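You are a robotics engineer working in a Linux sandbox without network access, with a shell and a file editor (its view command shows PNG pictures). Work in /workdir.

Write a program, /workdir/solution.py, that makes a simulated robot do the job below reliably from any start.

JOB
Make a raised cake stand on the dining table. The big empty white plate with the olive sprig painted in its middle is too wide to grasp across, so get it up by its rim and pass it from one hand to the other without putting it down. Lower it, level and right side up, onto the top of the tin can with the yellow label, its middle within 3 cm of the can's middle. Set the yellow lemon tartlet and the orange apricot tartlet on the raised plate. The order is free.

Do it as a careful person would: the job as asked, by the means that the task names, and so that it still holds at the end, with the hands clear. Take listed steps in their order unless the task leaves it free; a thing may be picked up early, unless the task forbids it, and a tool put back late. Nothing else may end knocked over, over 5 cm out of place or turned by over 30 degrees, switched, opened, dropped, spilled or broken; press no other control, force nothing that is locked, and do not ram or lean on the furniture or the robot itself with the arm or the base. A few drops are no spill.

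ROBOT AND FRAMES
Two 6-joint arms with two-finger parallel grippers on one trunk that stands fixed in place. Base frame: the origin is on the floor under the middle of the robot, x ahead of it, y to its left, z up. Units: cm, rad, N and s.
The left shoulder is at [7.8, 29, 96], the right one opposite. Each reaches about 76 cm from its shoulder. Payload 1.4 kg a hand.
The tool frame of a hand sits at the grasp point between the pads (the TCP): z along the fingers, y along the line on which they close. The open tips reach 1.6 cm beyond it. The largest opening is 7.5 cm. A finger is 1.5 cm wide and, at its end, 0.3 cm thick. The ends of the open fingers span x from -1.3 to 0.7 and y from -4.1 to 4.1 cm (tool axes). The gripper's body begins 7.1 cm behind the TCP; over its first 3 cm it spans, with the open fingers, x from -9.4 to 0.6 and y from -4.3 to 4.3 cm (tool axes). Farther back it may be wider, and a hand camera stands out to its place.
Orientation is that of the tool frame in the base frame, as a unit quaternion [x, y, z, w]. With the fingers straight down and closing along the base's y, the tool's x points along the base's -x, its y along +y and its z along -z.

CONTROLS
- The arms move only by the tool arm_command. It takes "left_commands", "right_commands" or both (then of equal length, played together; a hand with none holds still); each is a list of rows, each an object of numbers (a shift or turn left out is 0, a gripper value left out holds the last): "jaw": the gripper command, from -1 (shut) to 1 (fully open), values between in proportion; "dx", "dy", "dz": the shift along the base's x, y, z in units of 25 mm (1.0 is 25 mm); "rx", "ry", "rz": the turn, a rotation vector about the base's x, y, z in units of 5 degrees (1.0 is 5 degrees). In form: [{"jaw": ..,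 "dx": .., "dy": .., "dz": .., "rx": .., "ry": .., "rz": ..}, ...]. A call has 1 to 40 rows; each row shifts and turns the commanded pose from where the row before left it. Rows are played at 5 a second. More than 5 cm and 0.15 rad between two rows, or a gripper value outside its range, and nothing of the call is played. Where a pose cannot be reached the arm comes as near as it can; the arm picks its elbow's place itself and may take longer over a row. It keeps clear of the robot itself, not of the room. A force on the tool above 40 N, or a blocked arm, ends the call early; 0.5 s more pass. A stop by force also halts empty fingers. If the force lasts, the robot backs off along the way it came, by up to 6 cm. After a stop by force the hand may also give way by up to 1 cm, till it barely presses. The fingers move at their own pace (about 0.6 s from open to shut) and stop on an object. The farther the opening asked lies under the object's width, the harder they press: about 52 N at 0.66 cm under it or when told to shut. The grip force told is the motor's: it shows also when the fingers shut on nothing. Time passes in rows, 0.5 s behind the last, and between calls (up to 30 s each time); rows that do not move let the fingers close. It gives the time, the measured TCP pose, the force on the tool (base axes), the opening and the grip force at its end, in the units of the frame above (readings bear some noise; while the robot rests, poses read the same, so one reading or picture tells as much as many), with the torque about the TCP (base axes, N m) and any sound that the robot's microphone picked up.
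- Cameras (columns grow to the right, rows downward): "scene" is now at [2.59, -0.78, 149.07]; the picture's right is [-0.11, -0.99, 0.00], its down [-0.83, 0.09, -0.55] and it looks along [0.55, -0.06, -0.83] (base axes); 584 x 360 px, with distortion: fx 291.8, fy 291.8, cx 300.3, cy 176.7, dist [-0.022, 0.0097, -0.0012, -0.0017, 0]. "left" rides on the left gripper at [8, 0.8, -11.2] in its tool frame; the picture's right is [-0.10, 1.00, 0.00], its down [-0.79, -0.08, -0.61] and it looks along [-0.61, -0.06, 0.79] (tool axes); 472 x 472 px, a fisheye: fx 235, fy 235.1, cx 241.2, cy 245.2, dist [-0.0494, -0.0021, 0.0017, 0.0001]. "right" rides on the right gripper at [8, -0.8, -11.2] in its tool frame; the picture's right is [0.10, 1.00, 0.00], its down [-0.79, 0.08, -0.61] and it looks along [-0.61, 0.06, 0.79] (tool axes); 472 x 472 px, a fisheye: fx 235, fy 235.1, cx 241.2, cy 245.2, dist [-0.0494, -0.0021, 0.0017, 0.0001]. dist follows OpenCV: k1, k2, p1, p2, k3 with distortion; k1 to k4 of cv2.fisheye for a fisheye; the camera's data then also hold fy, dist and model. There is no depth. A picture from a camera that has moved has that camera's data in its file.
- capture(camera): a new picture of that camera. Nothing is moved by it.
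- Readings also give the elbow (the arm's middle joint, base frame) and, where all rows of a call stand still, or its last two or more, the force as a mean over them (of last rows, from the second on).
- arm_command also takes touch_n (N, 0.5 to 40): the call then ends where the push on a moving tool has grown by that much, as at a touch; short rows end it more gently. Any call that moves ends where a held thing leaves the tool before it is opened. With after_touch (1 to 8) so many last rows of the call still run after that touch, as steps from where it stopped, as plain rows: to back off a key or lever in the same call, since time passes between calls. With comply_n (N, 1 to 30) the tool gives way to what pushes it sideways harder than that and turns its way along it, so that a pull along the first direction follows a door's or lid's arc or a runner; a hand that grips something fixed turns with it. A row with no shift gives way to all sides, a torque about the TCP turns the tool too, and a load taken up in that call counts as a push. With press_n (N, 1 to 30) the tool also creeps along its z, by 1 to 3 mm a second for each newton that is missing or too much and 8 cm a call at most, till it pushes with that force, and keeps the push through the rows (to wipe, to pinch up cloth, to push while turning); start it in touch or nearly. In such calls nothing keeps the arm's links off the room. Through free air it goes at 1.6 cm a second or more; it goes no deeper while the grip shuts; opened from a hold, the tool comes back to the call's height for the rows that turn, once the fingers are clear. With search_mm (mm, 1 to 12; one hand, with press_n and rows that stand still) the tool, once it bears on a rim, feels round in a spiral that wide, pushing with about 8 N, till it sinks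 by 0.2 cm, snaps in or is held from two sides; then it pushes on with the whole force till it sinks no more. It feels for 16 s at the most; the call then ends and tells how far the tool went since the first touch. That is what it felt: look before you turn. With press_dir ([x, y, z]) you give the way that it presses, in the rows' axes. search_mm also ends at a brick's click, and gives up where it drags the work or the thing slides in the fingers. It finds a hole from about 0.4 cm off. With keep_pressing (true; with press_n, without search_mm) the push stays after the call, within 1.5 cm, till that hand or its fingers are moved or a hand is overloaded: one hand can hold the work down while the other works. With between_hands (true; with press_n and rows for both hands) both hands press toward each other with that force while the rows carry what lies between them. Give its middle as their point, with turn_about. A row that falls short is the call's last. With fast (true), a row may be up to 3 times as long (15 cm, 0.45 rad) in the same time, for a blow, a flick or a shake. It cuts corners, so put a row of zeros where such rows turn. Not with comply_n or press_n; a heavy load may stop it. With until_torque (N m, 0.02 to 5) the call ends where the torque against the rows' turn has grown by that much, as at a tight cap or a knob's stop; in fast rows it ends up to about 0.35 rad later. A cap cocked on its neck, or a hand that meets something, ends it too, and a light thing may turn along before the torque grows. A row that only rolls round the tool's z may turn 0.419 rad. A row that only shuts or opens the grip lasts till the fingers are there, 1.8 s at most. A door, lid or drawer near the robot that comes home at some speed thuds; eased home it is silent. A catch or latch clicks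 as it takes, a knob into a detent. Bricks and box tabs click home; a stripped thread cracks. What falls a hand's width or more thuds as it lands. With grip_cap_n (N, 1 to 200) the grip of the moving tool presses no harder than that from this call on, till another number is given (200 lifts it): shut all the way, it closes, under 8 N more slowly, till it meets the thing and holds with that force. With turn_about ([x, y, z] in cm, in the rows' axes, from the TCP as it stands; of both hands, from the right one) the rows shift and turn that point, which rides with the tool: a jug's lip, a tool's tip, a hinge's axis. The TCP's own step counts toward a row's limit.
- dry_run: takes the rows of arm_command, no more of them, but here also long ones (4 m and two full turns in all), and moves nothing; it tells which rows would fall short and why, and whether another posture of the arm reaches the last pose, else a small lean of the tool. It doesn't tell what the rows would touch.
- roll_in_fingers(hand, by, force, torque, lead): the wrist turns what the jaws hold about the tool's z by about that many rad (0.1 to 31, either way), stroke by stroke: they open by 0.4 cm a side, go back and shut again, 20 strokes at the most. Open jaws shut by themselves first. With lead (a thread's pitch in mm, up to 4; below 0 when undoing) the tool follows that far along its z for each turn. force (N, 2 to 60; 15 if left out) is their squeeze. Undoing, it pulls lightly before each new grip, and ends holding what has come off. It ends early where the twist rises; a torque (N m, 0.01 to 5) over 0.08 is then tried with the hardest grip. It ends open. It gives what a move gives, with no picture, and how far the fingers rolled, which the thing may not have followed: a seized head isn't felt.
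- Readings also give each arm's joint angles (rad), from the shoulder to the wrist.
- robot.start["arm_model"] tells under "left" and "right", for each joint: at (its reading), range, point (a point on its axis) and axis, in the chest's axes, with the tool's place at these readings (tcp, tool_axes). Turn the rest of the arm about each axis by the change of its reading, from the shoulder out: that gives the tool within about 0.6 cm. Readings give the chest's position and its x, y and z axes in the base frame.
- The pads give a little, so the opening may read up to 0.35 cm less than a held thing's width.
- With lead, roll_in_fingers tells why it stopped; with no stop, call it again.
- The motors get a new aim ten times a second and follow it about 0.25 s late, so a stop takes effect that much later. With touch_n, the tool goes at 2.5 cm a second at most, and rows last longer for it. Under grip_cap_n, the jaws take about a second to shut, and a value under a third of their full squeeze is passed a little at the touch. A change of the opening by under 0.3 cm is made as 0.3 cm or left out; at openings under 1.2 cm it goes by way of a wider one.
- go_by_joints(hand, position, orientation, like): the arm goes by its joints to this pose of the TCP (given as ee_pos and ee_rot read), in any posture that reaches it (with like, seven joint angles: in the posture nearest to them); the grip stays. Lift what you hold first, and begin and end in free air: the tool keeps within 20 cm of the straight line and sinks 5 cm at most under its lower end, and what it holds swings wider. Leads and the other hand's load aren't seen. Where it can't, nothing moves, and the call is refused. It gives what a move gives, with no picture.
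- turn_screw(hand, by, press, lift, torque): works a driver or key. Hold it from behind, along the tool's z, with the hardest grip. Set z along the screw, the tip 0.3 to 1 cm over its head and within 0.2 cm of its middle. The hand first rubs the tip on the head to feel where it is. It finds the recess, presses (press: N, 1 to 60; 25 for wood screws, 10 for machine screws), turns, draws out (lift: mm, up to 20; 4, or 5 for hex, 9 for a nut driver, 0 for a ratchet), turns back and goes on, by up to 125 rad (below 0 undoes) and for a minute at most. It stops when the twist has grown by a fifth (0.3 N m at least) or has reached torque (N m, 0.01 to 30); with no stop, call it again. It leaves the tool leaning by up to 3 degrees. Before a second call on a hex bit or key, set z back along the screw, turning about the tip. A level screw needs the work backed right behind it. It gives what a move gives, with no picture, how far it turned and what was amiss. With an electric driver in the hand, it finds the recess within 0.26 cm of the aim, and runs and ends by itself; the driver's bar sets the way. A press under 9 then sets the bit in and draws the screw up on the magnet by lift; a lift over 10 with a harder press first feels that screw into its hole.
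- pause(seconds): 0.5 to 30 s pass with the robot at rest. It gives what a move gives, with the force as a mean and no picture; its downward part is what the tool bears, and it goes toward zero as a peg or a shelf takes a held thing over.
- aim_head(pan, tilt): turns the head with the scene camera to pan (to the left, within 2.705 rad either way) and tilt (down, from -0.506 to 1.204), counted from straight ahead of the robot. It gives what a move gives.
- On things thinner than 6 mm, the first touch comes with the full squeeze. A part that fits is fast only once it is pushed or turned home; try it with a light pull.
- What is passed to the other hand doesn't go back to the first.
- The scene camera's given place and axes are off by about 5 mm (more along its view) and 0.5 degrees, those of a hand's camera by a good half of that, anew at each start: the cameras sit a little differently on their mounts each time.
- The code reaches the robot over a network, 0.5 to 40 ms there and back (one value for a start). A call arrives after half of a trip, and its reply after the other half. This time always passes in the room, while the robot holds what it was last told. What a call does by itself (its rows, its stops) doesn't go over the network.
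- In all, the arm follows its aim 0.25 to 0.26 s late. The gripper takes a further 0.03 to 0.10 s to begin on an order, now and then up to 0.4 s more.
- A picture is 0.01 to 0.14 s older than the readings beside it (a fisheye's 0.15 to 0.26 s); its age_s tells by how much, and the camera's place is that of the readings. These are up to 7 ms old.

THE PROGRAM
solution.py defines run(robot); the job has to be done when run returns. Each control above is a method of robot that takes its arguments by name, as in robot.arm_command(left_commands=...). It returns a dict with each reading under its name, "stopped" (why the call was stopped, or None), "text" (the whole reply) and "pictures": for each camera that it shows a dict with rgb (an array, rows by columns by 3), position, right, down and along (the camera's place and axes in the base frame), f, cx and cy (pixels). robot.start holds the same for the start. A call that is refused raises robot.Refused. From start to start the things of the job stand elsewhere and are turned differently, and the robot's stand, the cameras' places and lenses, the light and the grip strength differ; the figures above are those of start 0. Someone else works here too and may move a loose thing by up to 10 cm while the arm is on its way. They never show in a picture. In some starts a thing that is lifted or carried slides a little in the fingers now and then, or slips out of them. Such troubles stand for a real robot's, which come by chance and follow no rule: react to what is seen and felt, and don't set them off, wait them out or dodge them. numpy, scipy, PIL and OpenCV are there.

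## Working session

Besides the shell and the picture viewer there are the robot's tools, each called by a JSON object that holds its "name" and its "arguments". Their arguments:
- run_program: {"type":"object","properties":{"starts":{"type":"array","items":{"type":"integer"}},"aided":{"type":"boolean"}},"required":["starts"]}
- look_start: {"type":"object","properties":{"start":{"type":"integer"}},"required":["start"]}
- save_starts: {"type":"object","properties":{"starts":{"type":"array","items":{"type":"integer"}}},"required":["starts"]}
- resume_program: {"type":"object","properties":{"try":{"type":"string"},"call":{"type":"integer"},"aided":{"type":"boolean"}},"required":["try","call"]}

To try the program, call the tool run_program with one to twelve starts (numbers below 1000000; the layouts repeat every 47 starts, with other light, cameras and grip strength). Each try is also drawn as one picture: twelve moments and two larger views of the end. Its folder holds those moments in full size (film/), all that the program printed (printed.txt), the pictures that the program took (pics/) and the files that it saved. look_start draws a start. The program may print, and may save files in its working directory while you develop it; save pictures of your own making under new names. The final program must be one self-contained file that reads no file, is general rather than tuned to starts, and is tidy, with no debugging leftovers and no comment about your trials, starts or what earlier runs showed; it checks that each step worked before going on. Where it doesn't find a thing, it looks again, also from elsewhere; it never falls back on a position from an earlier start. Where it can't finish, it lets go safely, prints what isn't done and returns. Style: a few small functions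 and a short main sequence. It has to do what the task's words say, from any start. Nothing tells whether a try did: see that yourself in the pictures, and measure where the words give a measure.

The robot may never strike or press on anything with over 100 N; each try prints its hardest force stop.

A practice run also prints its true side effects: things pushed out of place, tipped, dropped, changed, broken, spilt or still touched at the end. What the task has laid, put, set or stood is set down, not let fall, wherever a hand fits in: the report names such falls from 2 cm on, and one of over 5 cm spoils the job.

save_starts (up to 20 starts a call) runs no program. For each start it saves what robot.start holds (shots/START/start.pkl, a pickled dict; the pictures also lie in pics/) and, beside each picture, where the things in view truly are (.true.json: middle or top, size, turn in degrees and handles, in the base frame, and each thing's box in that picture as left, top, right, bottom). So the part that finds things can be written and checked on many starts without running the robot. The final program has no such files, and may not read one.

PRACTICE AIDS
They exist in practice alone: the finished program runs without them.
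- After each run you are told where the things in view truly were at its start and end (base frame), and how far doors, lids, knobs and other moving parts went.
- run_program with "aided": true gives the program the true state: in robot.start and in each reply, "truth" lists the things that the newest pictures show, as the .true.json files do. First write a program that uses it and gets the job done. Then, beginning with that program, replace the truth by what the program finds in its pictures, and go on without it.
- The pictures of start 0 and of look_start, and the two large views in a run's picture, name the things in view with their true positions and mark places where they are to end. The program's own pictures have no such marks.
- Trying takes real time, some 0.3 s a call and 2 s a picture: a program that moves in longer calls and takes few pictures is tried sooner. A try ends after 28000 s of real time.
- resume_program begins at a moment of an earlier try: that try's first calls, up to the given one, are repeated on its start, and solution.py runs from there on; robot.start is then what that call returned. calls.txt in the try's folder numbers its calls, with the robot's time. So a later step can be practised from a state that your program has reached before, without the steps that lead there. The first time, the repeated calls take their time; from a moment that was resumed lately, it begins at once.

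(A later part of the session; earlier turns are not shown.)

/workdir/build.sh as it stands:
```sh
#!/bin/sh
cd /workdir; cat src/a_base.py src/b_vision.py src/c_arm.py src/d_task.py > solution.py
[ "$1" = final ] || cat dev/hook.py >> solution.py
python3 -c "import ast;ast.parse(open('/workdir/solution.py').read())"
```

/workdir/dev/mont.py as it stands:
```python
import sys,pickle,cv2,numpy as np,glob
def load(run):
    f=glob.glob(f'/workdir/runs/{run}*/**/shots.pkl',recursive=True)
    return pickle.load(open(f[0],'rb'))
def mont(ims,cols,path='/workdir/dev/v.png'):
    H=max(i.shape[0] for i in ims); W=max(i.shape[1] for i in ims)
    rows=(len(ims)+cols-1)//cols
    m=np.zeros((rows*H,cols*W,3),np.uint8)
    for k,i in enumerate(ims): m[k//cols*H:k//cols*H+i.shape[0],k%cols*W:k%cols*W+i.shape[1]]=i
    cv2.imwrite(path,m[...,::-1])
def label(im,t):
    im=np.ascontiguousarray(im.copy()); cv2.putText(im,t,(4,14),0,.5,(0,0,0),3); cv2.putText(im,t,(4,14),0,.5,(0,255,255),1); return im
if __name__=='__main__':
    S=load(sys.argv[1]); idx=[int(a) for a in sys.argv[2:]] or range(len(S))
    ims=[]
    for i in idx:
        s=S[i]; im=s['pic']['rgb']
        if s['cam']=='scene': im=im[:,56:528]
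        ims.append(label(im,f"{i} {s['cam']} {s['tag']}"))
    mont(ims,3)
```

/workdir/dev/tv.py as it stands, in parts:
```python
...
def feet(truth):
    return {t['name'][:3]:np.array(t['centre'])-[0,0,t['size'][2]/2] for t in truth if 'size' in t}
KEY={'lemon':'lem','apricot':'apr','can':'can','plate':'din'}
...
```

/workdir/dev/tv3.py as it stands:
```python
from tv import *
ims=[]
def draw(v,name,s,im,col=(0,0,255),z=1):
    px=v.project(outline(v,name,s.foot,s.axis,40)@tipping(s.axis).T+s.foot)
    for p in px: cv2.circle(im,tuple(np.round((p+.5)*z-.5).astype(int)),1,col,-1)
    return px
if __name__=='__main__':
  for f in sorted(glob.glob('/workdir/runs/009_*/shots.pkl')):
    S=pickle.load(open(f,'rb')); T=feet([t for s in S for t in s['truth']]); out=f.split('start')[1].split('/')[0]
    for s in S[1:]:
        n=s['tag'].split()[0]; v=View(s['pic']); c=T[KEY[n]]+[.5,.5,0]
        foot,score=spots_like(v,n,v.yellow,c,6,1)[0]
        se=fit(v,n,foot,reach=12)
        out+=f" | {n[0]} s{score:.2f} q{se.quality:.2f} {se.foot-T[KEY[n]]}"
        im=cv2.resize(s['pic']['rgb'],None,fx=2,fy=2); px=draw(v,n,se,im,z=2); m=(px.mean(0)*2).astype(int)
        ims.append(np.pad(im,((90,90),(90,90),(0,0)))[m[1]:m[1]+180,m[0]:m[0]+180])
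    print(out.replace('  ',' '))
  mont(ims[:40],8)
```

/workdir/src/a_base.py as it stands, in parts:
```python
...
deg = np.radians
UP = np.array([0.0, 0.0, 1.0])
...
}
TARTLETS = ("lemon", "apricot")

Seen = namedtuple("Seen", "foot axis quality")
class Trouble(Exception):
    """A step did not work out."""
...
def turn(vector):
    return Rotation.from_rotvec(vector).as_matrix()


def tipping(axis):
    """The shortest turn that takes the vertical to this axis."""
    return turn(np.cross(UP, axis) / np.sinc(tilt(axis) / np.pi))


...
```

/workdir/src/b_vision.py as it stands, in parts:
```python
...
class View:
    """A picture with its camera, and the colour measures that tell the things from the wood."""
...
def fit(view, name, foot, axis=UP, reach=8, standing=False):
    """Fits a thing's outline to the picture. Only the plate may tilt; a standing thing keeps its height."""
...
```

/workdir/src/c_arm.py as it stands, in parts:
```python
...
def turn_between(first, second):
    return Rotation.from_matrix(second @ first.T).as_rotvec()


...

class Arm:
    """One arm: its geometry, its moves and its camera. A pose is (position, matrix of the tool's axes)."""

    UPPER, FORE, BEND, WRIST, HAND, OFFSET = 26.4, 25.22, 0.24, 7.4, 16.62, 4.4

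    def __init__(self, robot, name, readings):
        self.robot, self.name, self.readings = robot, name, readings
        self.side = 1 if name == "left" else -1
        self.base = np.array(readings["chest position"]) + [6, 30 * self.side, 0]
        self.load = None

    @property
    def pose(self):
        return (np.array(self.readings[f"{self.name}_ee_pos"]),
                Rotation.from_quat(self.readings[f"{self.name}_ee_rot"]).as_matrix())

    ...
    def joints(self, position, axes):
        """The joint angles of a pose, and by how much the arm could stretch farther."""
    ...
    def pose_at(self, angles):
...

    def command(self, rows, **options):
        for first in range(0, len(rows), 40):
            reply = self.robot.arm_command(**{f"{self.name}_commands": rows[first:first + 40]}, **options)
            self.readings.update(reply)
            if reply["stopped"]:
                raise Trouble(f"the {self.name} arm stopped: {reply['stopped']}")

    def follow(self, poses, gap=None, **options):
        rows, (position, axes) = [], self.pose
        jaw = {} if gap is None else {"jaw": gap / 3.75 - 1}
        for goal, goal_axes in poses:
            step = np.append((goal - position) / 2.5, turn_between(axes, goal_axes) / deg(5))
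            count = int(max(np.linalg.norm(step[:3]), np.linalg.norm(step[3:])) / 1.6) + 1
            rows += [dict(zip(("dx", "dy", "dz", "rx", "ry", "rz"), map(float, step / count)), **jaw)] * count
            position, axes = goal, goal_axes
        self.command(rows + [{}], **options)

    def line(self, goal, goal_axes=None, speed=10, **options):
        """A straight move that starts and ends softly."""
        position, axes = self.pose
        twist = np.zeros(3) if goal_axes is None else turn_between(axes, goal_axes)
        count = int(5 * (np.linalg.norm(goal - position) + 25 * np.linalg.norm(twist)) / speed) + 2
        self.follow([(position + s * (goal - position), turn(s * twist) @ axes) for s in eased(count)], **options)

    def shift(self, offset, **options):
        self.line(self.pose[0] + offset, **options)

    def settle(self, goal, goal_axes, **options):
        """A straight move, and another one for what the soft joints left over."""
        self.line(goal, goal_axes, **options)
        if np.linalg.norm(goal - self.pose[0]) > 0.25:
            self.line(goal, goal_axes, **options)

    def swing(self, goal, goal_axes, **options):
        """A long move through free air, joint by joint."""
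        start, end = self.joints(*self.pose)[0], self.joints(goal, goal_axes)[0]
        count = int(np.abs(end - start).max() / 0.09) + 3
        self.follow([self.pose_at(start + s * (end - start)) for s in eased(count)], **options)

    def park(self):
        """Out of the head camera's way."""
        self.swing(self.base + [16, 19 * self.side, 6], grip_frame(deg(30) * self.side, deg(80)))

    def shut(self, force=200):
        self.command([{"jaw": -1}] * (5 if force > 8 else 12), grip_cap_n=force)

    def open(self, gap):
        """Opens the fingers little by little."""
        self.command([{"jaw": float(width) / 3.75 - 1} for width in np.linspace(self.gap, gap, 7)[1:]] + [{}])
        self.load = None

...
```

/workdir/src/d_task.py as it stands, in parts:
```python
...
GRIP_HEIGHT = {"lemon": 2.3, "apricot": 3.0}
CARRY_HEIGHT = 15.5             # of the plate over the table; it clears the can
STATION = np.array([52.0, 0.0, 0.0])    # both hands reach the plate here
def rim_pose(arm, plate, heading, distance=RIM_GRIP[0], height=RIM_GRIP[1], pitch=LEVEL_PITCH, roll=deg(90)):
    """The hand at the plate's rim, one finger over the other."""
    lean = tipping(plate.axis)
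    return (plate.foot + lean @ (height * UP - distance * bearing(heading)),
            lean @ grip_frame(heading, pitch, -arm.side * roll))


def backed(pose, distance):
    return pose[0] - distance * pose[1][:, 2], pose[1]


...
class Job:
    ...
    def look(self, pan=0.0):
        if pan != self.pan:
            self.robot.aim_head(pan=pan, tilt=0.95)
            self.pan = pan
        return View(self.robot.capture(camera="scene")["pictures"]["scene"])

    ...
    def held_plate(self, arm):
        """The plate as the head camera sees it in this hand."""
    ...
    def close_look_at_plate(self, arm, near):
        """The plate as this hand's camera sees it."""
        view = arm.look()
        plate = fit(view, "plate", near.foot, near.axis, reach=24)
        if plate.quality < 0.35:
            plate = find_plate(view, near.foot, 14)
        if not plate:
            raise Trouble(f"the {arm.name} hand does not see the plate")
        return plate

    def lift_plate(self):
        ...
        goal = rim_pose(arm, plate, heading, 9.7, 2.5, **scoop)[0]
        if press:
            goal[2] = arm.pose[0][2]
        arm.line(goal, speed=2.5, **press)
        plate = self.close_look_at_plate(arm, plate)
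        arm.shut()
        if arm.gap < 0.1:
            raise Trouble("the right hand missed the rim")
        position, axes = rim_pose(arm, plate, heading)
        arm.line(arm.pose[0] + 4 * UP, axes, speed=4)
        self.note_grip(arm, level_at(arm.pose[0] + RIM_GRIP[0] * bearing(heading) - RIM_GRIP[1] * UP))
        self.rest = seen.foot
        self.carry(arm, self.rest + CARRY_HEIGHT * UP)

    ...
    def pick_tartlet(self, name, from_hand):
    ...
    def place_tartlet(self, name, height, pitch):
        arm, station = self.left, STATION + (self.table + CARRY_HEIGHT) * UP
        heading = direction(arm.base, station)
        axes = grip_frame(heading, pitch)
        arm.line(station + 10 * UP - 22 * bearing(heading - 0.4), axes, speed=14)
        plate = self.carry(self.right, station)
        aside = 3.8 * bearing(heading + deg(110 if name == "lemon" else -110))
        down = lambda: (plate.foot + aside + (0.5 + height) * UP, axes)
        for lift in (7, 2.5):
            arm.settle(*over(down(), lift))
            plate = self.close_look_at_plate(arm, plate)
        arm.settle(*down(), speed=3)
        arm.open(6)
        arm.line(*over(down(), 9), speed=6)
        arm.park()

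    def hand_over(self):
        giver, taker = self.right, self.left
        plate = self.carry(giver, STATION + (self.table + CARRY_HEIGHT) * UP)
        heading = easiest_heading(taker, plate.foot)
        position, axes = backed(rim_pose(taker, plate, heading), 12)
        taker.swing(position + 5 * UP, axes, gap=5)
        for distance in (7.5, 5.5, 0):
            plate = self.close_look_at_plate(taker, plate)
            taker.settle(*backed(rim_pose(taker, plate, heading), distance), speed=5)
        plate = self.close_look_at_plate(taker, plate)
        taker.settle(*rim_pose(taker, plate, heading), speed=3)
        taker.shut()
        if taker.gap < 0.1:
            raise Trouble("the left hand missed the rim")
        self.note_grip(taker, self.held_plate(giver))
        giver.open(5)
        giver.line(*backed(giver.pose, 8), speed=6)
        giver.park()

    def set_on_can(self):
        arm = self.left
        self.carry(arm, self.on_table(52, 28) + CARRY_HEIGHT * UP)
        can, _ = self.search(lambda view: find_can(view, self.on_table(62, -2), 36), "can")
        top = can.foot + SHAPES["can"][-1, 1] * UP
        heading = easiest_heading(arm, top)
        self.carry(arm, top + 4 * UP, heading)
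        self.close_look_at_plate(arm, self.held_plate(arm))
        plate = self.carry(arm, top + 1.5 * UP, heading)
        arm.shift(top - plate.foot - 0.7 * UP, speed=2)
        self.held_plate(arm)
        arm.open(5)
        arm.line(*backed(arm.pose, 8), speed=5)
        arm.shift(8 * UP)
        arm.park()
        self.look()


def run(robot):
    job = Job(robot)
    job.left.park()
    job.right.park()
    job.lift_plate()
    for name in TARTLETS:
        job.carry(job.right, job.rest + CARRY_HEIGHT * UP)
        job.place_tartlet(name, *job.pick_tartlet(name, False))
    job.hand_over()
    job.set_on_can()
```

```bash
cd /workdir && python3 - <<'EOF'
p='src/c_arm.py'; s=open(p).read()
s=s.replace('''    def command(self, rows, **options):
        for first in range(0, len(rows), 40):
            reply = self.robot.arm_command(**{f"{self.name}_commands": rows[first:first + 40]}, **options)
            self.readings.update(reply)
            if reply["stopped"]:
                raise Trouble(f"the {self.name} arm stopped: {reply['stopped']}")

    def follow(self, poses, gap=None, **options):
        rows, (position, axes) = [], self.pose
        jaw = {} if gap is None else {"jaw": gap / 3.75 - 1}
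        for goal, goal_axes in poses:
            step = np.append((goal - position) / 2.5, turn_between(axes, goal_axes) / deg(5))
            count = int(max(np.linalg.norm(step[:3]), np.linalg.norm(step[3:])) / 1.6) + 1
            rows += [dict(zip(("dx", "dy", "dz", "rx", "ry", "rz"), map(float, step / count)), **jaw)] * count
            position, axes = goal, goal_axes
        self.command(rows + [{}], **options)
''','''    def sag(self, middle):
        """The shift and turn by which the soft joints give under the plate, with its middle at this point."""
        position, axes = self.pose
        angles, offset = self.joints(position, axes)[0], (middle - position) @ axes
        nudged = [self.pose_at(angles + 1e-3 * joint) for joint in np.eye(6)]
        levers = np.array([middle[2] - (place + turned @ offset)[2] for place, turned in nudged]) / 1e-3
        place, turned = self.pose_at(angles + PLATE_WEIGHT * levers / self.STIFFNESS)
        return np.append(place - position, turn_between(axes, turned))

    def command(self, rows, **options):
        for first in range(0, len(rows), 40):
            reply = self.robot.arm_command(**{f"{self.name}_commands": rows[first:first + 40]}, **options)
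            self.readings.update(reply)
            if reply["stopped"]:
                raise Trouble(f"the {self.name} arm stopped: {reply['stopped']}")

    def follow(self, poses, gap=None, **options):
        rows, (position, axes) = [], self.pose
        jaw = {} if gap is None else {"jaw": gap / 3.75 - 1}
        for goal, goal_axes in poses:
            step = np.append(goal - position, turn_between(axes, goal_axes))
            count = int(max(np.linalg.norm(step[:3]) / 4, np.linalg.norm(step[3:]) / 0.14)) + 1
            rows += [{**row, **jaw} for row in rows_for(step, count)]
            position, axes = goal, goal_axes
        self.command(rows + [{}], **options)
''')
s=s.replace('''class Arm:''','''def rows_for(step, count):
    """A shift and turn as so many equal rows."""
    row = step / count / np.repeat([2.5, deg(5)], 3)
    return [dict(zip(("dx", "dy", "dz", "rx", "ry", "rz"), map(float, row)))] * count


class Arm:''')
s=s.replace('''16.62, 4.4
''','''16.62, 4.4
    STIFFNESS = np.array([9000, 9000, 9000, 850, 750, 750])     # N cm / rad
''')
open(p,'w').write(s)
p='src/a_base.py'; s=open(p).read()
s=s.replace('''TARTLETS =''','''PLATE_WEIGHT, PLATE_FLOOR = 4.5, 0.8
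TARTLETS =''')
open(p,'w').write(s)
p='src/d_task.py'; s=open(p).read()
s=s.replace('CARRY_HEIGHT = 15.5 ','CARRY_HEIGHT = 16.5 ')
s=s.replace('''        position, axes = rim_pose(arm, plate, heading)
        arm.line(arm.pose[0] + 4 * UP, axes, speed=4)
''','''        position, axes = rim_pose(arm, plate, heading)
        sag = arm.sag(plate.foot)
        arm.line(position + 3 * UP - sag[:3], turn(-sag[3:]) @ axes, speed=5)
''')
s=s.replace('(0.5 + height) * UP','(PLATE_FLOOR - 0.2 + height) * UP')
s=s.replace('''        giver.open(5)
''','''        middle = self.held_plate(taker).foot
        self.robot.arm_command(left_commands=rows_for(-taker.sag(middle), 10), right_commands=rows_for(giver.sag(middle), 10))
        giver.open(5)
        self.held_plate(taker)
''')
s=s.replace('''        arm.shift(top - plate.foot - 0.7 * UP, speed=2)
        self.held_plate(arm)
        arm.open(5)
''','''        arm.shift(top - plate.foot, speed=2)
        self.held_plate(arm)
        arm.command(rows_for(arm.sag(top), 12))
        self.held_plate(arm)
        arm.open(5)
        self.look()
''')
s=s.replace('''        job.place_tartlet(name, *job.pick_tartlet(name, False))
''','''        try:
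            job.place_tartlet(name, *job.pick_tartlet(name, False))
        except Trouble:
            job.left.open(6)
            job.left.shift(8 * UP)
            job.left.park()
''')
open(p,'w').write(s)
EOF
./build.sh
```

```text
(no output)
```

{"name": "run_program", "arguments": {"starts": [0], "aided": true}}

```text
start 0: the program ran to its end; ended at 160 s after 98 calls; force stops 0; side effects: dinner plate is still touched; picture: runs/014_start0/film.png
truly, at the start (base frame, cm): dinner plate middle [52.2, -34.7, 77.4], turned -82.0 degrees; can of fruit middle [62.4, -13.1, 82.2], turned 16.0 degrees; lemon tartlet middle [47.2, 20.0, 78.1], turned -136.0 degrees; apricot tartlet middle [70.9, 23.1, 78.8], turned -56.0 degrees
truly, at the end (base frame, cm): dinner plate middle [52.6, 0.3, 94.1], turned -47.0 degrees; can of fruit middle [62.4, -13.1, 82.2], turned 16.0 degrees; lemon tartlet middle [53.7, 4.1, 95.7], turned -157.0 degrees; apricot tartlet middle [49.8, -2.3, 96.3], turned -83.0 degrees; wire napkin holder middle [78.0, 39.5, 81.1], turned 166.0 degrees; white napkin middle [78.0, 39.5, 77.8], its own corners [[87.3, 45.0, 77.7], [86.7, 45.2, 77.8], [86.7, 44.7, 77.9], [86.8, 44.5, 78.0]], 27% lying open
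uncaught the left hand does not see the plate
```

```bash
cd /workdir && sed -n '20,28p' runs/014_start0/log.txt | cut -c1-200; echo ...; grep -n -A8 'place_tartlet.* l .*g[56]\|TROUBLE' runs/014_start0/log.txt | cut -c1-170 | head -30; echo ...; tail -22 runs/014_start0/log.txt | cut -c1-170; python3 - <<'EOF'
import sys; sys.path.insert(0,'dev')
from mont import *
S=load('014'); n=len(S)
mont([label(S[i]['pic']['rgb'][:,56:528] if S[i]['cam']=='scene' else S[i]['pic']['rgb'],f"{i} {S[i]['tag']}") for i in range(n-3,n)],3)
EOF
```

```text
#17 close_look_at_plate:519<lift_plate:556 PIC4 right
      fit plate [ 51.9 -34.5  76.7] ax[-1.2  2.9] q0.81
#18 lift_plate:557 t26 r [ 43.7 -39.9  79.8] [29 20 82] F[-3 -2  4] g0.36 52N 
#19 lift_plate:562 t29 r [ 43.5 -38.8  79.6] [28 15 90] F[ 0 -2 -3] g0.32 52N 
#20 held_plate:492<carry:506 PIC5 scene [din [ 53.3 -33.7  77.5] 8]
      fit plate [ 52.6 -33.7  77.8] ax[ 7.2 -4.6] q0.93
#21 carry:511<lift_plate:565 t32 r [ 41.7 -38.2  93.6] [22 11 84] F[ 2 -2 -8] g0.32 52N 
#22 held_plate:492<carry:512 PIC6 scene [din [ 51.8 -33.8  92. ] 2]
      fit plate [ 51.2 -33.8  92.2] ax[ 2.1 -1.5] q0.93
...
74:#56 place_tartlet:616 t80 l [53.8  3.  96.7] [-33  48   0] F[0 0 1] g5.98 0N 
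75:#57 place_tartlet:617 t82 l [ 51.4   4.4 105.3] [-33  49   0] F[-2  1 -3] g5.98 0N 
76:#58 place_tartlet:618 t88 l [ 22.1  49.1 102.6] [31 80  1] F[3 1 2] g5.98 0N 
77-#59 held_plate:492<carry:506 PIC19 scene [lem [53.3  4.  93.9] 0]
78-      fit plate [51.8  0.1 93.1] ax[0.4 0.4] q0.94
79-#60 carry:511 t95 r [ 42.2 -38.3  95.1] [21  9 82] F[ 0  1 -4] g0.32 52N 
80-#61 held_plate:492<carry:512 PIC20 scene [din [ 52.9 -33.7  93.7] 1] [lem [ 56.2 -31.6  94.7] 1]
81-      fit plate [ 52.4 -33.7  93.8] ax[-0.7 -0.6] q0.93
82-#62 carry:511 t96 r [ 41.3 -39.2  94.8] [21 10 82] F[ 1  0 -8] g0.32 52N 
83-#63 held_plate:492<carry:512 PIC21 scene [din [ 52.  -34.6  93.3] 1] [lem [ 55.4 -32.6  94.3] 1]
84-      fit plate [ 51.5 -34.7  93.5] ax[-0.3 -0.7] q0.94
--
118:#88 place_tartlet:616 t141 l [49.7 -3.3 97.2] [-33  46   0] F[-3  2  0] g5.98 0N 
119:#89 place_tartlet:617 t144 l [ 47.7  -1.8 104.9] [-33  47   0] F[ 1 -1 -3] g5.98 0N 
120:#90 place_tartlet:618 t150 l [ 22.   49.  103.2] [29 79  0] F[2 2 2] g5.98 0N 
121-#91 held_plate:492<carry:506 PIC30 scene [apr [49.6 -2.5 93.6] 0]
122-      fit plate [51.9 -0.1 93. ] ax[1.  0.3] q0.95
123-#92 carry:511<hand_over:622 t151 r [47.7 -9.8 94.8] [63  9 82] F[-1  0 -6] g0.32 52N 
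124-#93 held_plate:492<carry:512 PIC31 scene [din [52.6  0.3 93.2] 1] [lem [53.7  4.1 94.1] 1] [apr [49.8 -2.3 94. ] 1]
125-      fit plate [52.1  0.1 93.4] ax[-0.2 -0.4] q0.95
126-#94 hand_over:625 t156 l [ 42.5  19.4 102.5] [-62  13 -89] F[-1  1  2] g5.08 0N 
127-#95 close_look_at_plate:519<hand_over:627 PIC32 left
128-      fit plate [52.5  0.2 94.3] ax[-1.3  0.4] q0.77
--
135:!!!! TROUBLE the left hand does not see the plate
...
#85 close_look_at_plate:519<place_tartlet:614 PIC29 left [apr [49.2 -2.2 97.3] 2]
      fit plate [52.8 -1.  93.7] ax[-0.6  3.9] q0.58
#86 place_tartlet:615 t138 l [49.9 -3.5 97.9] [-33  45   0] F[1 0 3] g3.78 2N 
#87 place_tartlet:615 t139 l [49.7 -3.3 97.2] [-33  46   0] F[-1  1  1] g3.78 2N 
#88 place_tartlet:616 t141 l [49.7 -3.3 97.2] [-33  46   0] F[-3  2  0] g5.98 0N 
#89 place_tartlet:617 t144 l [ 47.7  -1.8 104.9] [-33  47   0] F[ 1 -1 -3] g5.98 0N 
#90 place_tartlet:618 t150 l [ 22.   49.  103.2] [29 79  0] F[2 2 2] g5.98 0N 
#91 held_plate:492<carry:506 PIC30 scene [apr [49.6 -2.5 93.6] 0]
      fit plate [51.9 -0.1 93. ] ax[1.  0.3] q0.95
#92 carry:511<hand_over:622 t151 r [47.7 -9.8 94.8] [63  9 82] F[-1  0 -6] g0.32 52N 
#93 held_plate:492<carry:512 PIC31 scene [din [52.6  0.3 93.2] 1] [lem [53.7  4.1 94.1] 1] [apr [49.8 -2.3 94. ] 1]
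      fit plate [52.1  0.1 93.4] ax[-0.2 -0.4] q0.95
#94 hand_over:625 t156 l [ 42.5  19.4 102.5] [-62  13 -89] F[-1  1  2] g5.08 0N 
#95 close_look_at_plate:519<hand_over:627 PIC32 left
      fit plate [52.5  0.2 94.3] ax[-1.3  0.4] q0.77
#96 hand_over:628 t159 l [44.3 15.2 96.8] [-64  11 -89] F[-1  1  3] g5.08 0N 
#97 hand_over:628 t160 l [44.5 15.3 96.4] [-63  12 -90] F[0 1 1] g5.08 0N 
#98 close_look_at_plate:519<hand_over:627 PIC33 left
      fit plate [51.2  4.1 94.7] ax[ 1.1 -6.1] q0.29
      fit plate [56.3 -7.6 92.9] ax[ 5.1 -3. ] q0.37
      fit plate [39.4 -1.6 94.1] ax[-2.4 -7.1] q0.23
!!!! TROUBLE the left hand does not see the plate
```

View /workdir/dev/v.png

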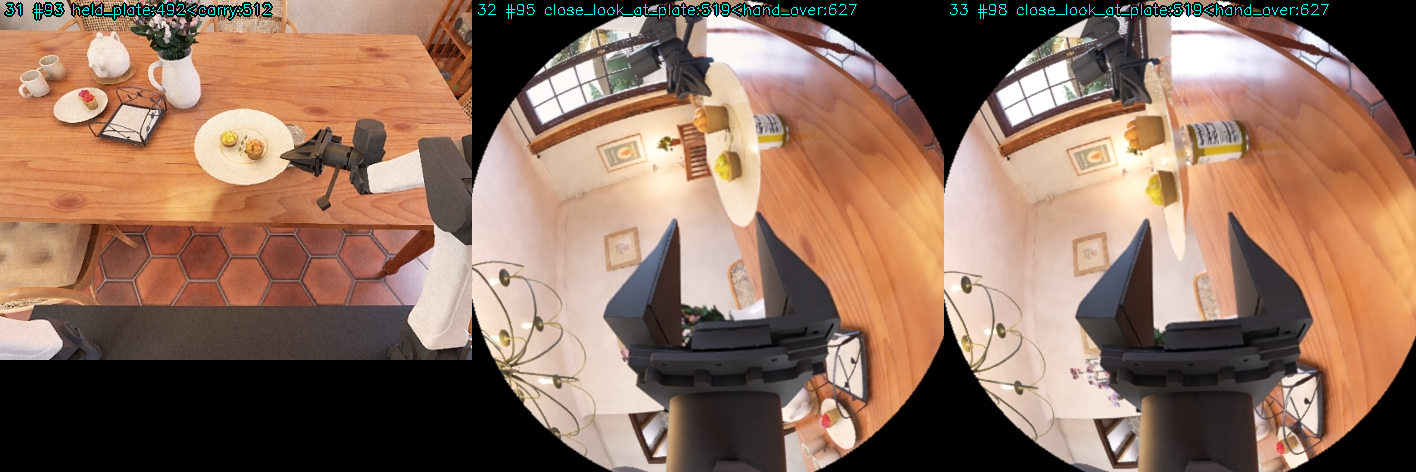

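```bash
cd /workdir && grep 'pick_tartlet\|fit apr' runs/014_start0/log.txt | tail -14 | cut -c1-150; python3 - <<'EOF'
p='/workdir/src/d_task.py'; s=open(p).read()
a=s.index('        position, axes = backed(rim_pose(taker, plate, heading), 12)'); b=s.index('        taker.shut()')
s=s[:a]+'''        taker.swing(*rim_pose(taker, plate, heading, 20, 12), gap=5.5)
        for distance, height in ((16, 9), (16, 6)):
            plate = self.close_look_at_plate(taker, plate)
            taker.settle(*rim_pose(taker, plate, heading, distance, height))
        plate = self.close_look_at_plate(taker, plate)
        grip = rim_pose(taker, plate, heading)
        taker.settle(*backed(grip, 6), speed=5)
        taker.settle(*grip, speed=4)
        taker.look()
'''+s[b:]
s=s.replace('position + 3 * UP - sag[:3]','position + 7 * UP - sag[:3]')
s=s.replace("        self.close_look_at_plate(arm, self.held_plate(arm))\n","        arm.look()\n")
open(p,'w').write(s)
EOF
./build.sh
```

```text
#40 pick_tartlet:597 t54 l [47.8 19.3 79.1] [-14  48   0] F[0 0 2] g4.32 6N 
#41 pick_tartlet:598 t58 l [43.  20.6 94. ] [-14  50   0] F[ 1 -1 -4] g4.32 6N 
#64 spot_tartlet:569<pick_tartlet:584 PIC22 scene
#65 pick_tartlet:587 t102 l [65.  23.8 98.3] [-6 46 -1] F[-7  2 -3] g7.45 0N 
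#66 pick_tartlet:589 t103 l [67.6 23.5 91.6] [-7 45  0] F[0 0 1] g7.45 0N 
#67 pick_tartlet:589 t104 l [67.5 23.6 90.6] [-6 46  0] F[-8  2 -1] g7.45 0N 
#68 pick_tartlet:590 PIC23 left
      fit apricot [72.6 22.7 76.6] ax[0. 0.] q0.77
#69 pick_tartlet:589 t106 l [71.2 22.8 84.7] [-6 46  0] F[-9  2  0] g7.45 0N 
#70 pick_tartlet:590 PIC24 left
      fit apricot [72.4 22.7 77.6] ax[0. 0.] q0.75
#71 pick_tartlet:595 t108 l [72.5 22.7 80.7] [-5 46  1] F[-4  0  1] g7.45 0N 
#72 pick_tartlet:597 t113 l [72.5 22.7 80.2] [-6 46  0] F[ 5  0 -1] g3.78 2N 
#73 pick_tartlet:598 t116 l [67.2 23.2 94.8] [-6 48  0] F[ 0  1 -2] g3.78 3N 
```

{"name": "run_program", "arguments": {"starts": [0], "aided": true}}

```text
start 0: the program ran to its end; ended at 223 s after 139 calls; force stops 0; side effects: none; picture: runs/015_start0/film.png
truly, at the start (base frame, cm): dinner plate middle [52.2, -34.7, 77.4], turned -82.0 degrees; can of fruit middle [62.4, -13.1, 82.2], turned 16.0 degrees; lemon tartlet middle [47.2, 20.0, 78.1], turned -136.0 degrees; apricot tartlet middle [70.9, 23.1, 78.8], turned -56.0 degrees
truly, at the end (base frame, cm): dinner plate middle [62.0, -13.0, 88.9], turned -50.0 degrees; can of fruit middle [62.4, -13.1, 82.2], turned 16.0 degrees; lemon tartlet middle [63.4, -9.5, 90.5], turned -160.0 degrees; apricot tartlet middle [59.8, -16.1, 91.2], turned -82.0 degrees
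```

```bash
cd /workdir; awk '/hand_over/{f=1} f' runs/015_start0/log.txt | cut -c1-170 | sed 's/held_plate:[0-9]*<//; s/close_look_at_plate:[0-9]*<//'; grep 'pick_tartlet.*g[34]' runs/015_start0/log.txt | cut -c1-120
```

```text
#88 carry:511<hand_over:622 t150 r [ 47.9 -10.5  94.8] [63 10 82] F[-2 -1 -4] g0.29 52N 
#89 carry:512 PIC29 scene [din [52.4  0.3 92.9] 0] [lem [53.5  4.  93.8] 0] [apr [50.5 -3.  93.8] 0]
      fit plate [51.9  0.1 93.2] ax[0.5 0.1] q0.95
#90 hand_over:624 t156 l [ 43.   18.1 105.7] [-62  13 -90] F[1 1 2] g5.36 0N 
#91 hand_over:626 PIC30 left
      fit plate [52.2  0.2 94.1] ax[-0.5  0.7] q0.81
#92 hand_over:627 t157 l [ 44.6  14.6 103.1] [-64  12 -90] F[-1  1  1] g5.36 0N 
#93 hand_over:627 t158 l [ 44.9  14.5 102.8] [-63  12 -90] F[3 2 2] g5.36 0N 
#94 hand_over:626 PIC31 left
      fit plate [52.1  0.2 94.1] ax[-0.5  0.9] q0.75
#95 hand_over:627 t160 l [ 44.8  14.5 100. ] [-63  12 -90] F[-1  1  3] g5.36 0N 
#96 hand_over:628 PIC32 left
      fit plate [52.2  0.1 94.1] ax[-0.8  1.2] q0.65
#97 hand_over:630 t162 l [45.4 14.  96.1] [-63  12 -90] F[-1  1  2] g5.36 0N 
#98 hand_over:631 t164 l [47.5  8.7 94.5] [-63  12 -90] F[-3  2  1] g5.36 0N 
#99 hand_over:631 t166 l [47.9  8.7 95. ] [-63  11 -89] F[-2  1  1] g5.36 0N 
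#100 hand_over:632 PIC33 left
#101 hand_over:633 t168 l [47.9  8.7 95.1] [-63  11 -90] F[-3  1  2] g0.32 52N 
#102 hand_over:636 PIC34 scene [din [52.4  0.3 93. ] 0] [lem [53.5  4.  93.9] 0]
      fit plate [51.9  0.1 93.2] ax[ 0.5 -0.1] q0.87
#103 hand_over:637 PIC35 scene
      fit plate [51.9  0.1 93.2] ax[ 0.5 -0.1] q0.87
#104 hand_over:638 t170 l [48.   8.6 95.1] [-63  11 -90] F[-6  2 -1] g0.32 51N 
#105 hand_over:639 t174 r [ 47.9 -10.6  95. ] [63  9 81] F[ 0  0 -2] g5.0 0N 
#106 hand_over:640 PIC36 scene [din [52.5  0.2 92.7] 1] [lem [53.6  3.9 93.6] 1] [apr [50.6 -3.1 93.5] 1]
      fit plate [52.   0.1 92.8] ax[ 1. -1.] q0.85
#107 hand_over:641 t176 r [ 44.5 -17.4  96.8] [63  9 80] F[ 4  0 -2] g5.0 0N 
#108 hand_over:642 t182 r [ 21.7 -49.1 101.8] [-27  80   3] F[-1  2 -2] g5.0 0N 
#109 carry:506 PIC37 scene [din [52.5  0.2 92.6] 1]
      fit plate [52.   0.  92.8] ax[ 1.  -1.3] q0.91
#110 carry:511<set_on_can:646 t187 l [44.3 32.7 95. ] [-29  10 -91] F[ 2  1 -9] g0.36 52N 
#111 carry:512 PIC38 scene [din [53.  27.5 92.9] 2] [lem [51.8 31.2 93.7] 2] [apr [53.3 23.8 93.9] 2]
      fit plate [52.7 27.2 92.9] ax[0.9 1.4] q0.81
#112 carry:511<set_on_can:646 t189 l [43.6 33.6 95.7] [-30  10 -90] F[ 3  0 -9] g0.36 51N 
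#113 carry:512 PIC39 scene [din [52.2 28.3 93.7] 1] [lem [51.1 32.  94.6] 1] [apr [52.4 24.5 94.7] 1]
      fit plate [51.9 28.  93.9] ax[-0.3  0.9] q0.86
#114 search:479<set_on_can:647 PIC40 scene
      fit can [ 61.6 -13.2  76.9] ax[0. 0.] q0.70
#115 carry:506 PIC41 scene
      fit plate [51.9 28.  93.9] ax[-0.3  0.9] q0.86
#116 carry:511<set_on_can:650 t196 l [58.5 -3.  92.3] [-68  13 -89] F[-7  2 -3] g0.32 52N 
#117 carry:512 PIC42 scene [din [ 62.4 -12.1  88.8] 4] [lem [63.9 -8.8 89.9] 4] [apr [ 60.3 -15.4  89.5] 4]
      fit plate [ 61.8 -12.2  89.1] ax[ 1.1 -4.3] q0.93
#118 carry:511<set_on_can:650 t198 l [58.5 -4.1 94.2] [-68   9 -91] F[ 3  0 -6] g0.32 52N 
#119 carry:512 PIC43 scene [din [ 62.6 -13.3  91.2] 0] [lem [64.  -9.8 92.1] 0] [apr [ 60.5 -16.4  92.1] 0]
      fit plate [ 61.9 -13.4  91.5] ax[ 0.9 -0.4] q0.93
#120 carry:511<set_on_can:650 t199 l [58.2 -4.  94. ] [-68   9 -91] F[ 8 -2 -7] g0.32 52N 
#121 carry:512 PIC44 scene [din [ 62.2 -13.3  91. ] 0] [lem [63.6 -9.8 91.9] 0] [apr [ 60.  -16.4  91.9] 0]
      fit plate [ 61.5 -13.4  91.2] ax[ 0.8 -0.2] q0.91
#122 set_on_can:651 PIC45 left
#123 carry:506 PIC46 scene
      fit plate [ 61.5 -13.4  91.2] ax[ 0.9 -0.1] q0.92
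#124 carry:511<set_on_can:652 t201 l [57.9 -3.9 93.5] [-68   8 -90] F[ 2 -1 -5] g0.32 52N 
#125 carry:512 PIC47 scene [din [ 61.9 -13.2  90.7] 1] [lem [63.3 -9.7 91.6] 1] [apr [ 59.7 -16.3  91.6] 1]
      fit plate [ 61.2 -13.3  91. ] ax[-0.1  0.2] q0.93
#126 carry:511<set_on_can:652 t202 l [58.  -3.8 93.4] [-68   8 -89] F[-13   5  -2] g0.32 52N 
#127 carry:512 PIC48 scene [din [ 61.9 -13.2  90.7] 2] [lem [63.4 -9.8 91.6] 2] [apr [ 59.7 -16.3  91.6] 2]
      fit plate [ 61.3 -13.4  91.1] ax[-0.8  0.6] q0.92
#128 carry:511<set_on_can:652 t203 l [58.1 -3.7 92.4] [-68   8 -90] F[-4  1 -4] g0.32 52N 
#129 carry:512 PIC49 scene [din [ 61.9 -13.2  89.8] 1] [lem [63.3 -9.8 90.7] 1] [apr [ 59.6 -16.4  90.7] 1]
      fit plate [ 61.2 -13.4  90. ] ax[-0.3  0.1] q0.93
#130 set_on_can:653 t205 l [58.2 -3.6 90.8] [-68   9 -90] F[-6  2 -4] g0.32 52N 
#131 set_on_can:654 PIC50 scene [din [ 62.  -13.1  88. ] 0] [lem [63.5 -9.7 88.9] 0] [apr [ 59.8 -16.3  88.9] 0]
      fit plate [ 61.4 -13.3  88.3] ax[ 0.4 -0.1] q0.93
#132 set_on_can:655 t208 l [58.1 -3.4 90.5] [-68   9 -90] F[ 3 -2 -2] g0.32 52N 
#133 set_on_can:656 PIC51 scene [din [ 62.  -12.9  88.1] 1] [lem [63.4 -9.5 89. ] 1] [apr [ 59.8 -16.1  89. ] 1]
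      fit plate [ 61.4 -13.1  88.3] ax[-0.5  0.2] q0.93
#134 set_on_can:657 t211 l [57.9 -3.5 91. ] [-69   8 -88] F[ 3 -2 -2] g5.04 0N 
#135 set_on_can:658 PIC52 scene [din [ 62. -13.  88.] 0] [lem [63.4 -9.5 88.9] 0] [apr [ 59.8 -16.1  88.9] 0]
#136 set_on_can:659 t214 l [55.2  4.  92.1] [-69   8 -89] F[ 5 -1 -3] g5.04 0N 
#137 set_on_can:660 t216 l [54.9  4.  99.7] [-68   8 -89] F[ 0  0 -2] g5.04 0N 
#138 set_on_can:661 t222 l [ 22.4  49.1 103.2] [27 80 -2] F[2 2 2] g5.04 0N 
#139 set_on_can:662 PIC53 scene
#37 pick_tartlet:597 t53 l [47.9 19.5 79.2] [-14  48   0] F[0 1 1] g4.28 6N 
#38 pick_tartlet:598 t56 l [42.9 20.8 94.1] [-14  50   0] F[ 0 -1 -3] g4.28 5N 
#68 pick_tartlet:597 t112 l [72.4 22.8 80.3] [-6 46  0] F[6 0 2] g3.85 2N 
#69 pick_tartlet:598 t116 l [67.2 23.4 95. ] [-6 48  0] F[-2  0 -2] g3.53 5N 
```

```bash
cd /workdir && grep -n 'PIC2[0-9]' runs/015_start0/log.txt | cut -c1-150 | head -12; python3 dev/mont.py 015 23 27 28 33 45 53
```

```text
79:#59 spot_tartlet:569<pick_tartlet:584 PIC20 scene
85:#63 pick_tartlet:590 PIC21 left
88:#65 pick_tartlet:590 PIC22 left
95:#71 held_plate:492<carry:506 PIC23 scene [apr [ 40.1  19.  101.6] 10]
98:#73 held_plate:492<carry:512 PIC24 scene [din [52.6 -0.6 92.2] 1] [lem [53.7  3.1 93. ] 1]
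101:#75 held_plate:492<carry:512 PIC25 scene [din [52.4  0.3 92.8] 0] [lem [53.4  4.  93.7] 0]
105:#78 close_look_at_plate:519<place_tartlet:614 PIC26 left [apr [47.1 -0.4 99.9] 14]
109:#81 close_look_at_plate:519<place_tartlet:614 PIC27 left [apr [49.1 -2.1 96.3] 14]
116:#87 held_plate:492<carry:506 PIC28 scene [apr [50.5 -3.  93.7] 0]
119:#89 held_plate:492<carry:512 PIC29 scene [din [52.4  0.3 92.9] 0] [lem [53.5  4.  93.8] 0] [apr [50.5 -3.  93.8] 0]
```

View /workdir/dev/v.png

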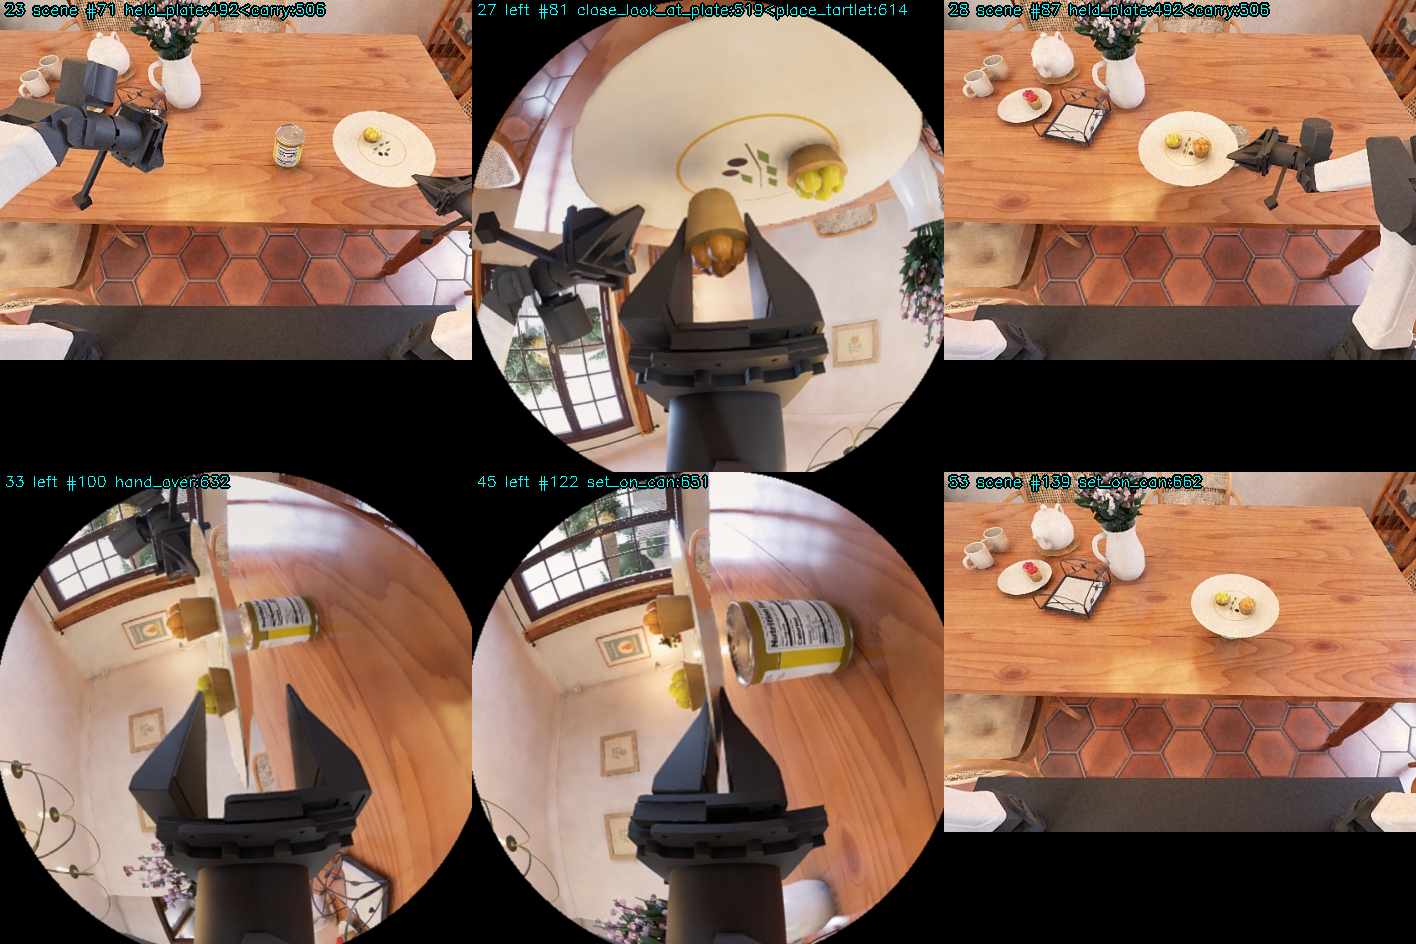

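```bash
cd /workdir/dev && cat > t7.py <<'EOF'
from tv import *
S=load('015')
for t in S[0]['truth']:
    if t['name'][:3] in('lem','apr'): print(t)
for i,s in enumerate(S):
    if s['cam']=='left' and i<28:
        p=np.array(s['state']['left_ee_pos']); R=Rotation.from_quat(s['state']['left_ee_rot']).as_matrix()
        T={t['name'][:3]:np.array(t['centre']) for t in s['truth'] if 'centre' in t}
        print(i,s['tag'][:22],p,{k:T[k]-p for k in T if k in('lem','apr') and np.linalg.norm(T[k]-p)<12},s['state']['left_finger_gap'])
v=View(S[27]['pic']); s=S[27]['state']; p=np.array(s['left_ee_pos'])
se=fit(v,'apricot',p-3*UP,reach=12); print(se.foot-p,se.quality)
from tv3 import draw
ims=[]
for i,n,se in((27,'apricot',se),(22,'apricot',Seen(*S[22]['fits'][-1][1]))):
    im=cv2.resize(S[i]['pic']['rgb'],None,fx=3,fy=3); px=draw(View(S[i]['pic']),n,se,im,z=3); m=(px.mean(0)*3).astype(int); ims.append(im[m[1]-200:m[1]+200,m[0]-200:m[0]+200])
mont(ims,2)
EOF
python3 t7.py
```

```text
{'name': 'lemon tartlet', 'centre': [47.2, 20.0, 78.1], 'size': [4.6, 4.6, 3.2], 'yaw': -136.0, 'tilt': 0, 'foot_top_z': [76.5, 79.7]}
{'name': 'apricot tartlet', 'centre': [70.9, 23.1, 78.8], 'size': [4.6, 4.6, 4.6], 'yaw': -56.0, 'tilt': 0, 'foot_top_z': [76.5, 81.1]}
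11 #31 pick_tartlet:590 [43.5 20.7 89.9] {} 7.49
12 #34 pick_tartlet:590 [47.2 19.5 83.9] {'lem': array([ 0. ,  0.5, -5.8])} 7.49
15 #45 close_look_at_plat [ 50.8   4.9 102.9] {'lem': array([-0.4,  1. , -1.3])} 4.28
16 #48 close_look_at_plat [53.1  3.2 99.7] {'lem': array([-0.4,  1. , -1.4])} 4.28
21 #63 pick_tartlet:590 [67.5 23.6 90.7] {} 7.45
22 #65 pick_tartlet:590 [71.  22.6 84.7] {'apr': array([-0.1,  0.5, -5.9])} 7.45
26 #78 close_look_at_plat [ 47.1  -1.2 103.1] {'lem': array([ 6.3,  5.2, -7.8]), 'apr': array([ 0. ,  0.8, -0.9])} 3.53
27 #81 close_look_at_plat [49.1 -2.9 99.6] {'lem': array([ 4.3,  6.9, -4.3]), 'apr': array([-0. ,  0.8, -1. ])} 3.53
[ 2.9 -1.7 -3.6] 0.43333333333333335
```

View /workdir/dev/v.png

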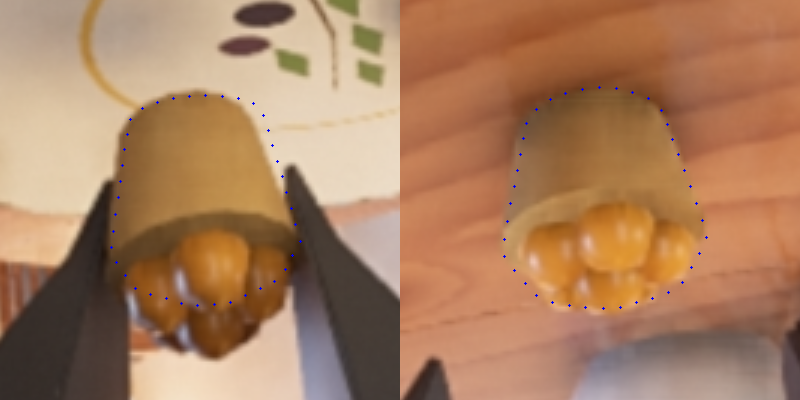

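```bash
cd /workdir/dev && cat > t7.py <<'EOF'
from tv import *
from tv3 import draw
S=load('015'); ims=[]
for i in (30,31,32):
    s=S[i]; T=feet(S[29]['truth']); v=View(s['pic']); P=Seen(*s['fits'][-1][1])
    for n in TARTLETS:
        g=P.foot+tipping(P.axis)@(T[KEY[n]]-T['din'])
        se=fit(v,n,g,P.axis,reach=8); print(i,n,'range ratio %.3f'%(np.linalg.norm(se.foot-v.place)/np.linalg.norm(g-v.place)),se.foot-g,'%.2f'%se.quality)
        se=Seen(v.place+(se.foot+2*UP-v.place)*np.linalg.norm(g-v.place)/np.linalg.norm(se.foot-v.place)-2*UP,P.axis,1)
        im=cv2.resize(s['pic']['rgb'],None,fx=5,fy=5,interpolation=cv2.INTER_CUBIC); px=draw(v,n,se,im,z=5); m=(px.mean(0)*5).astype(int); ims.append(np.rot90(im[m[1]-160:m[1]+160,m[0]-160:m[0]+160],-1))
mont(ims,6)
EOF
python3 t7.py
```

```text
30 lemon range ratio 1.103 [ 2.2 -2.1 -1.4] 0.69
30 apricot range ratio 1.133 [ 2.5 -3.6 -1.8] 0.75
31 lemon range ratio 1.093 [ 1.8 -1.6 -1.1] 0.72
31 apricot range ratio 1.095 [ 1.6 -2.3 -1. ] 0.78
32 lemon range ratio 1.078 [ 1.5 -1.4 -0.7] 0.67
32 apricot range ratio 1.094 [ 1.6 -2.3 -0.8] 0.76
```

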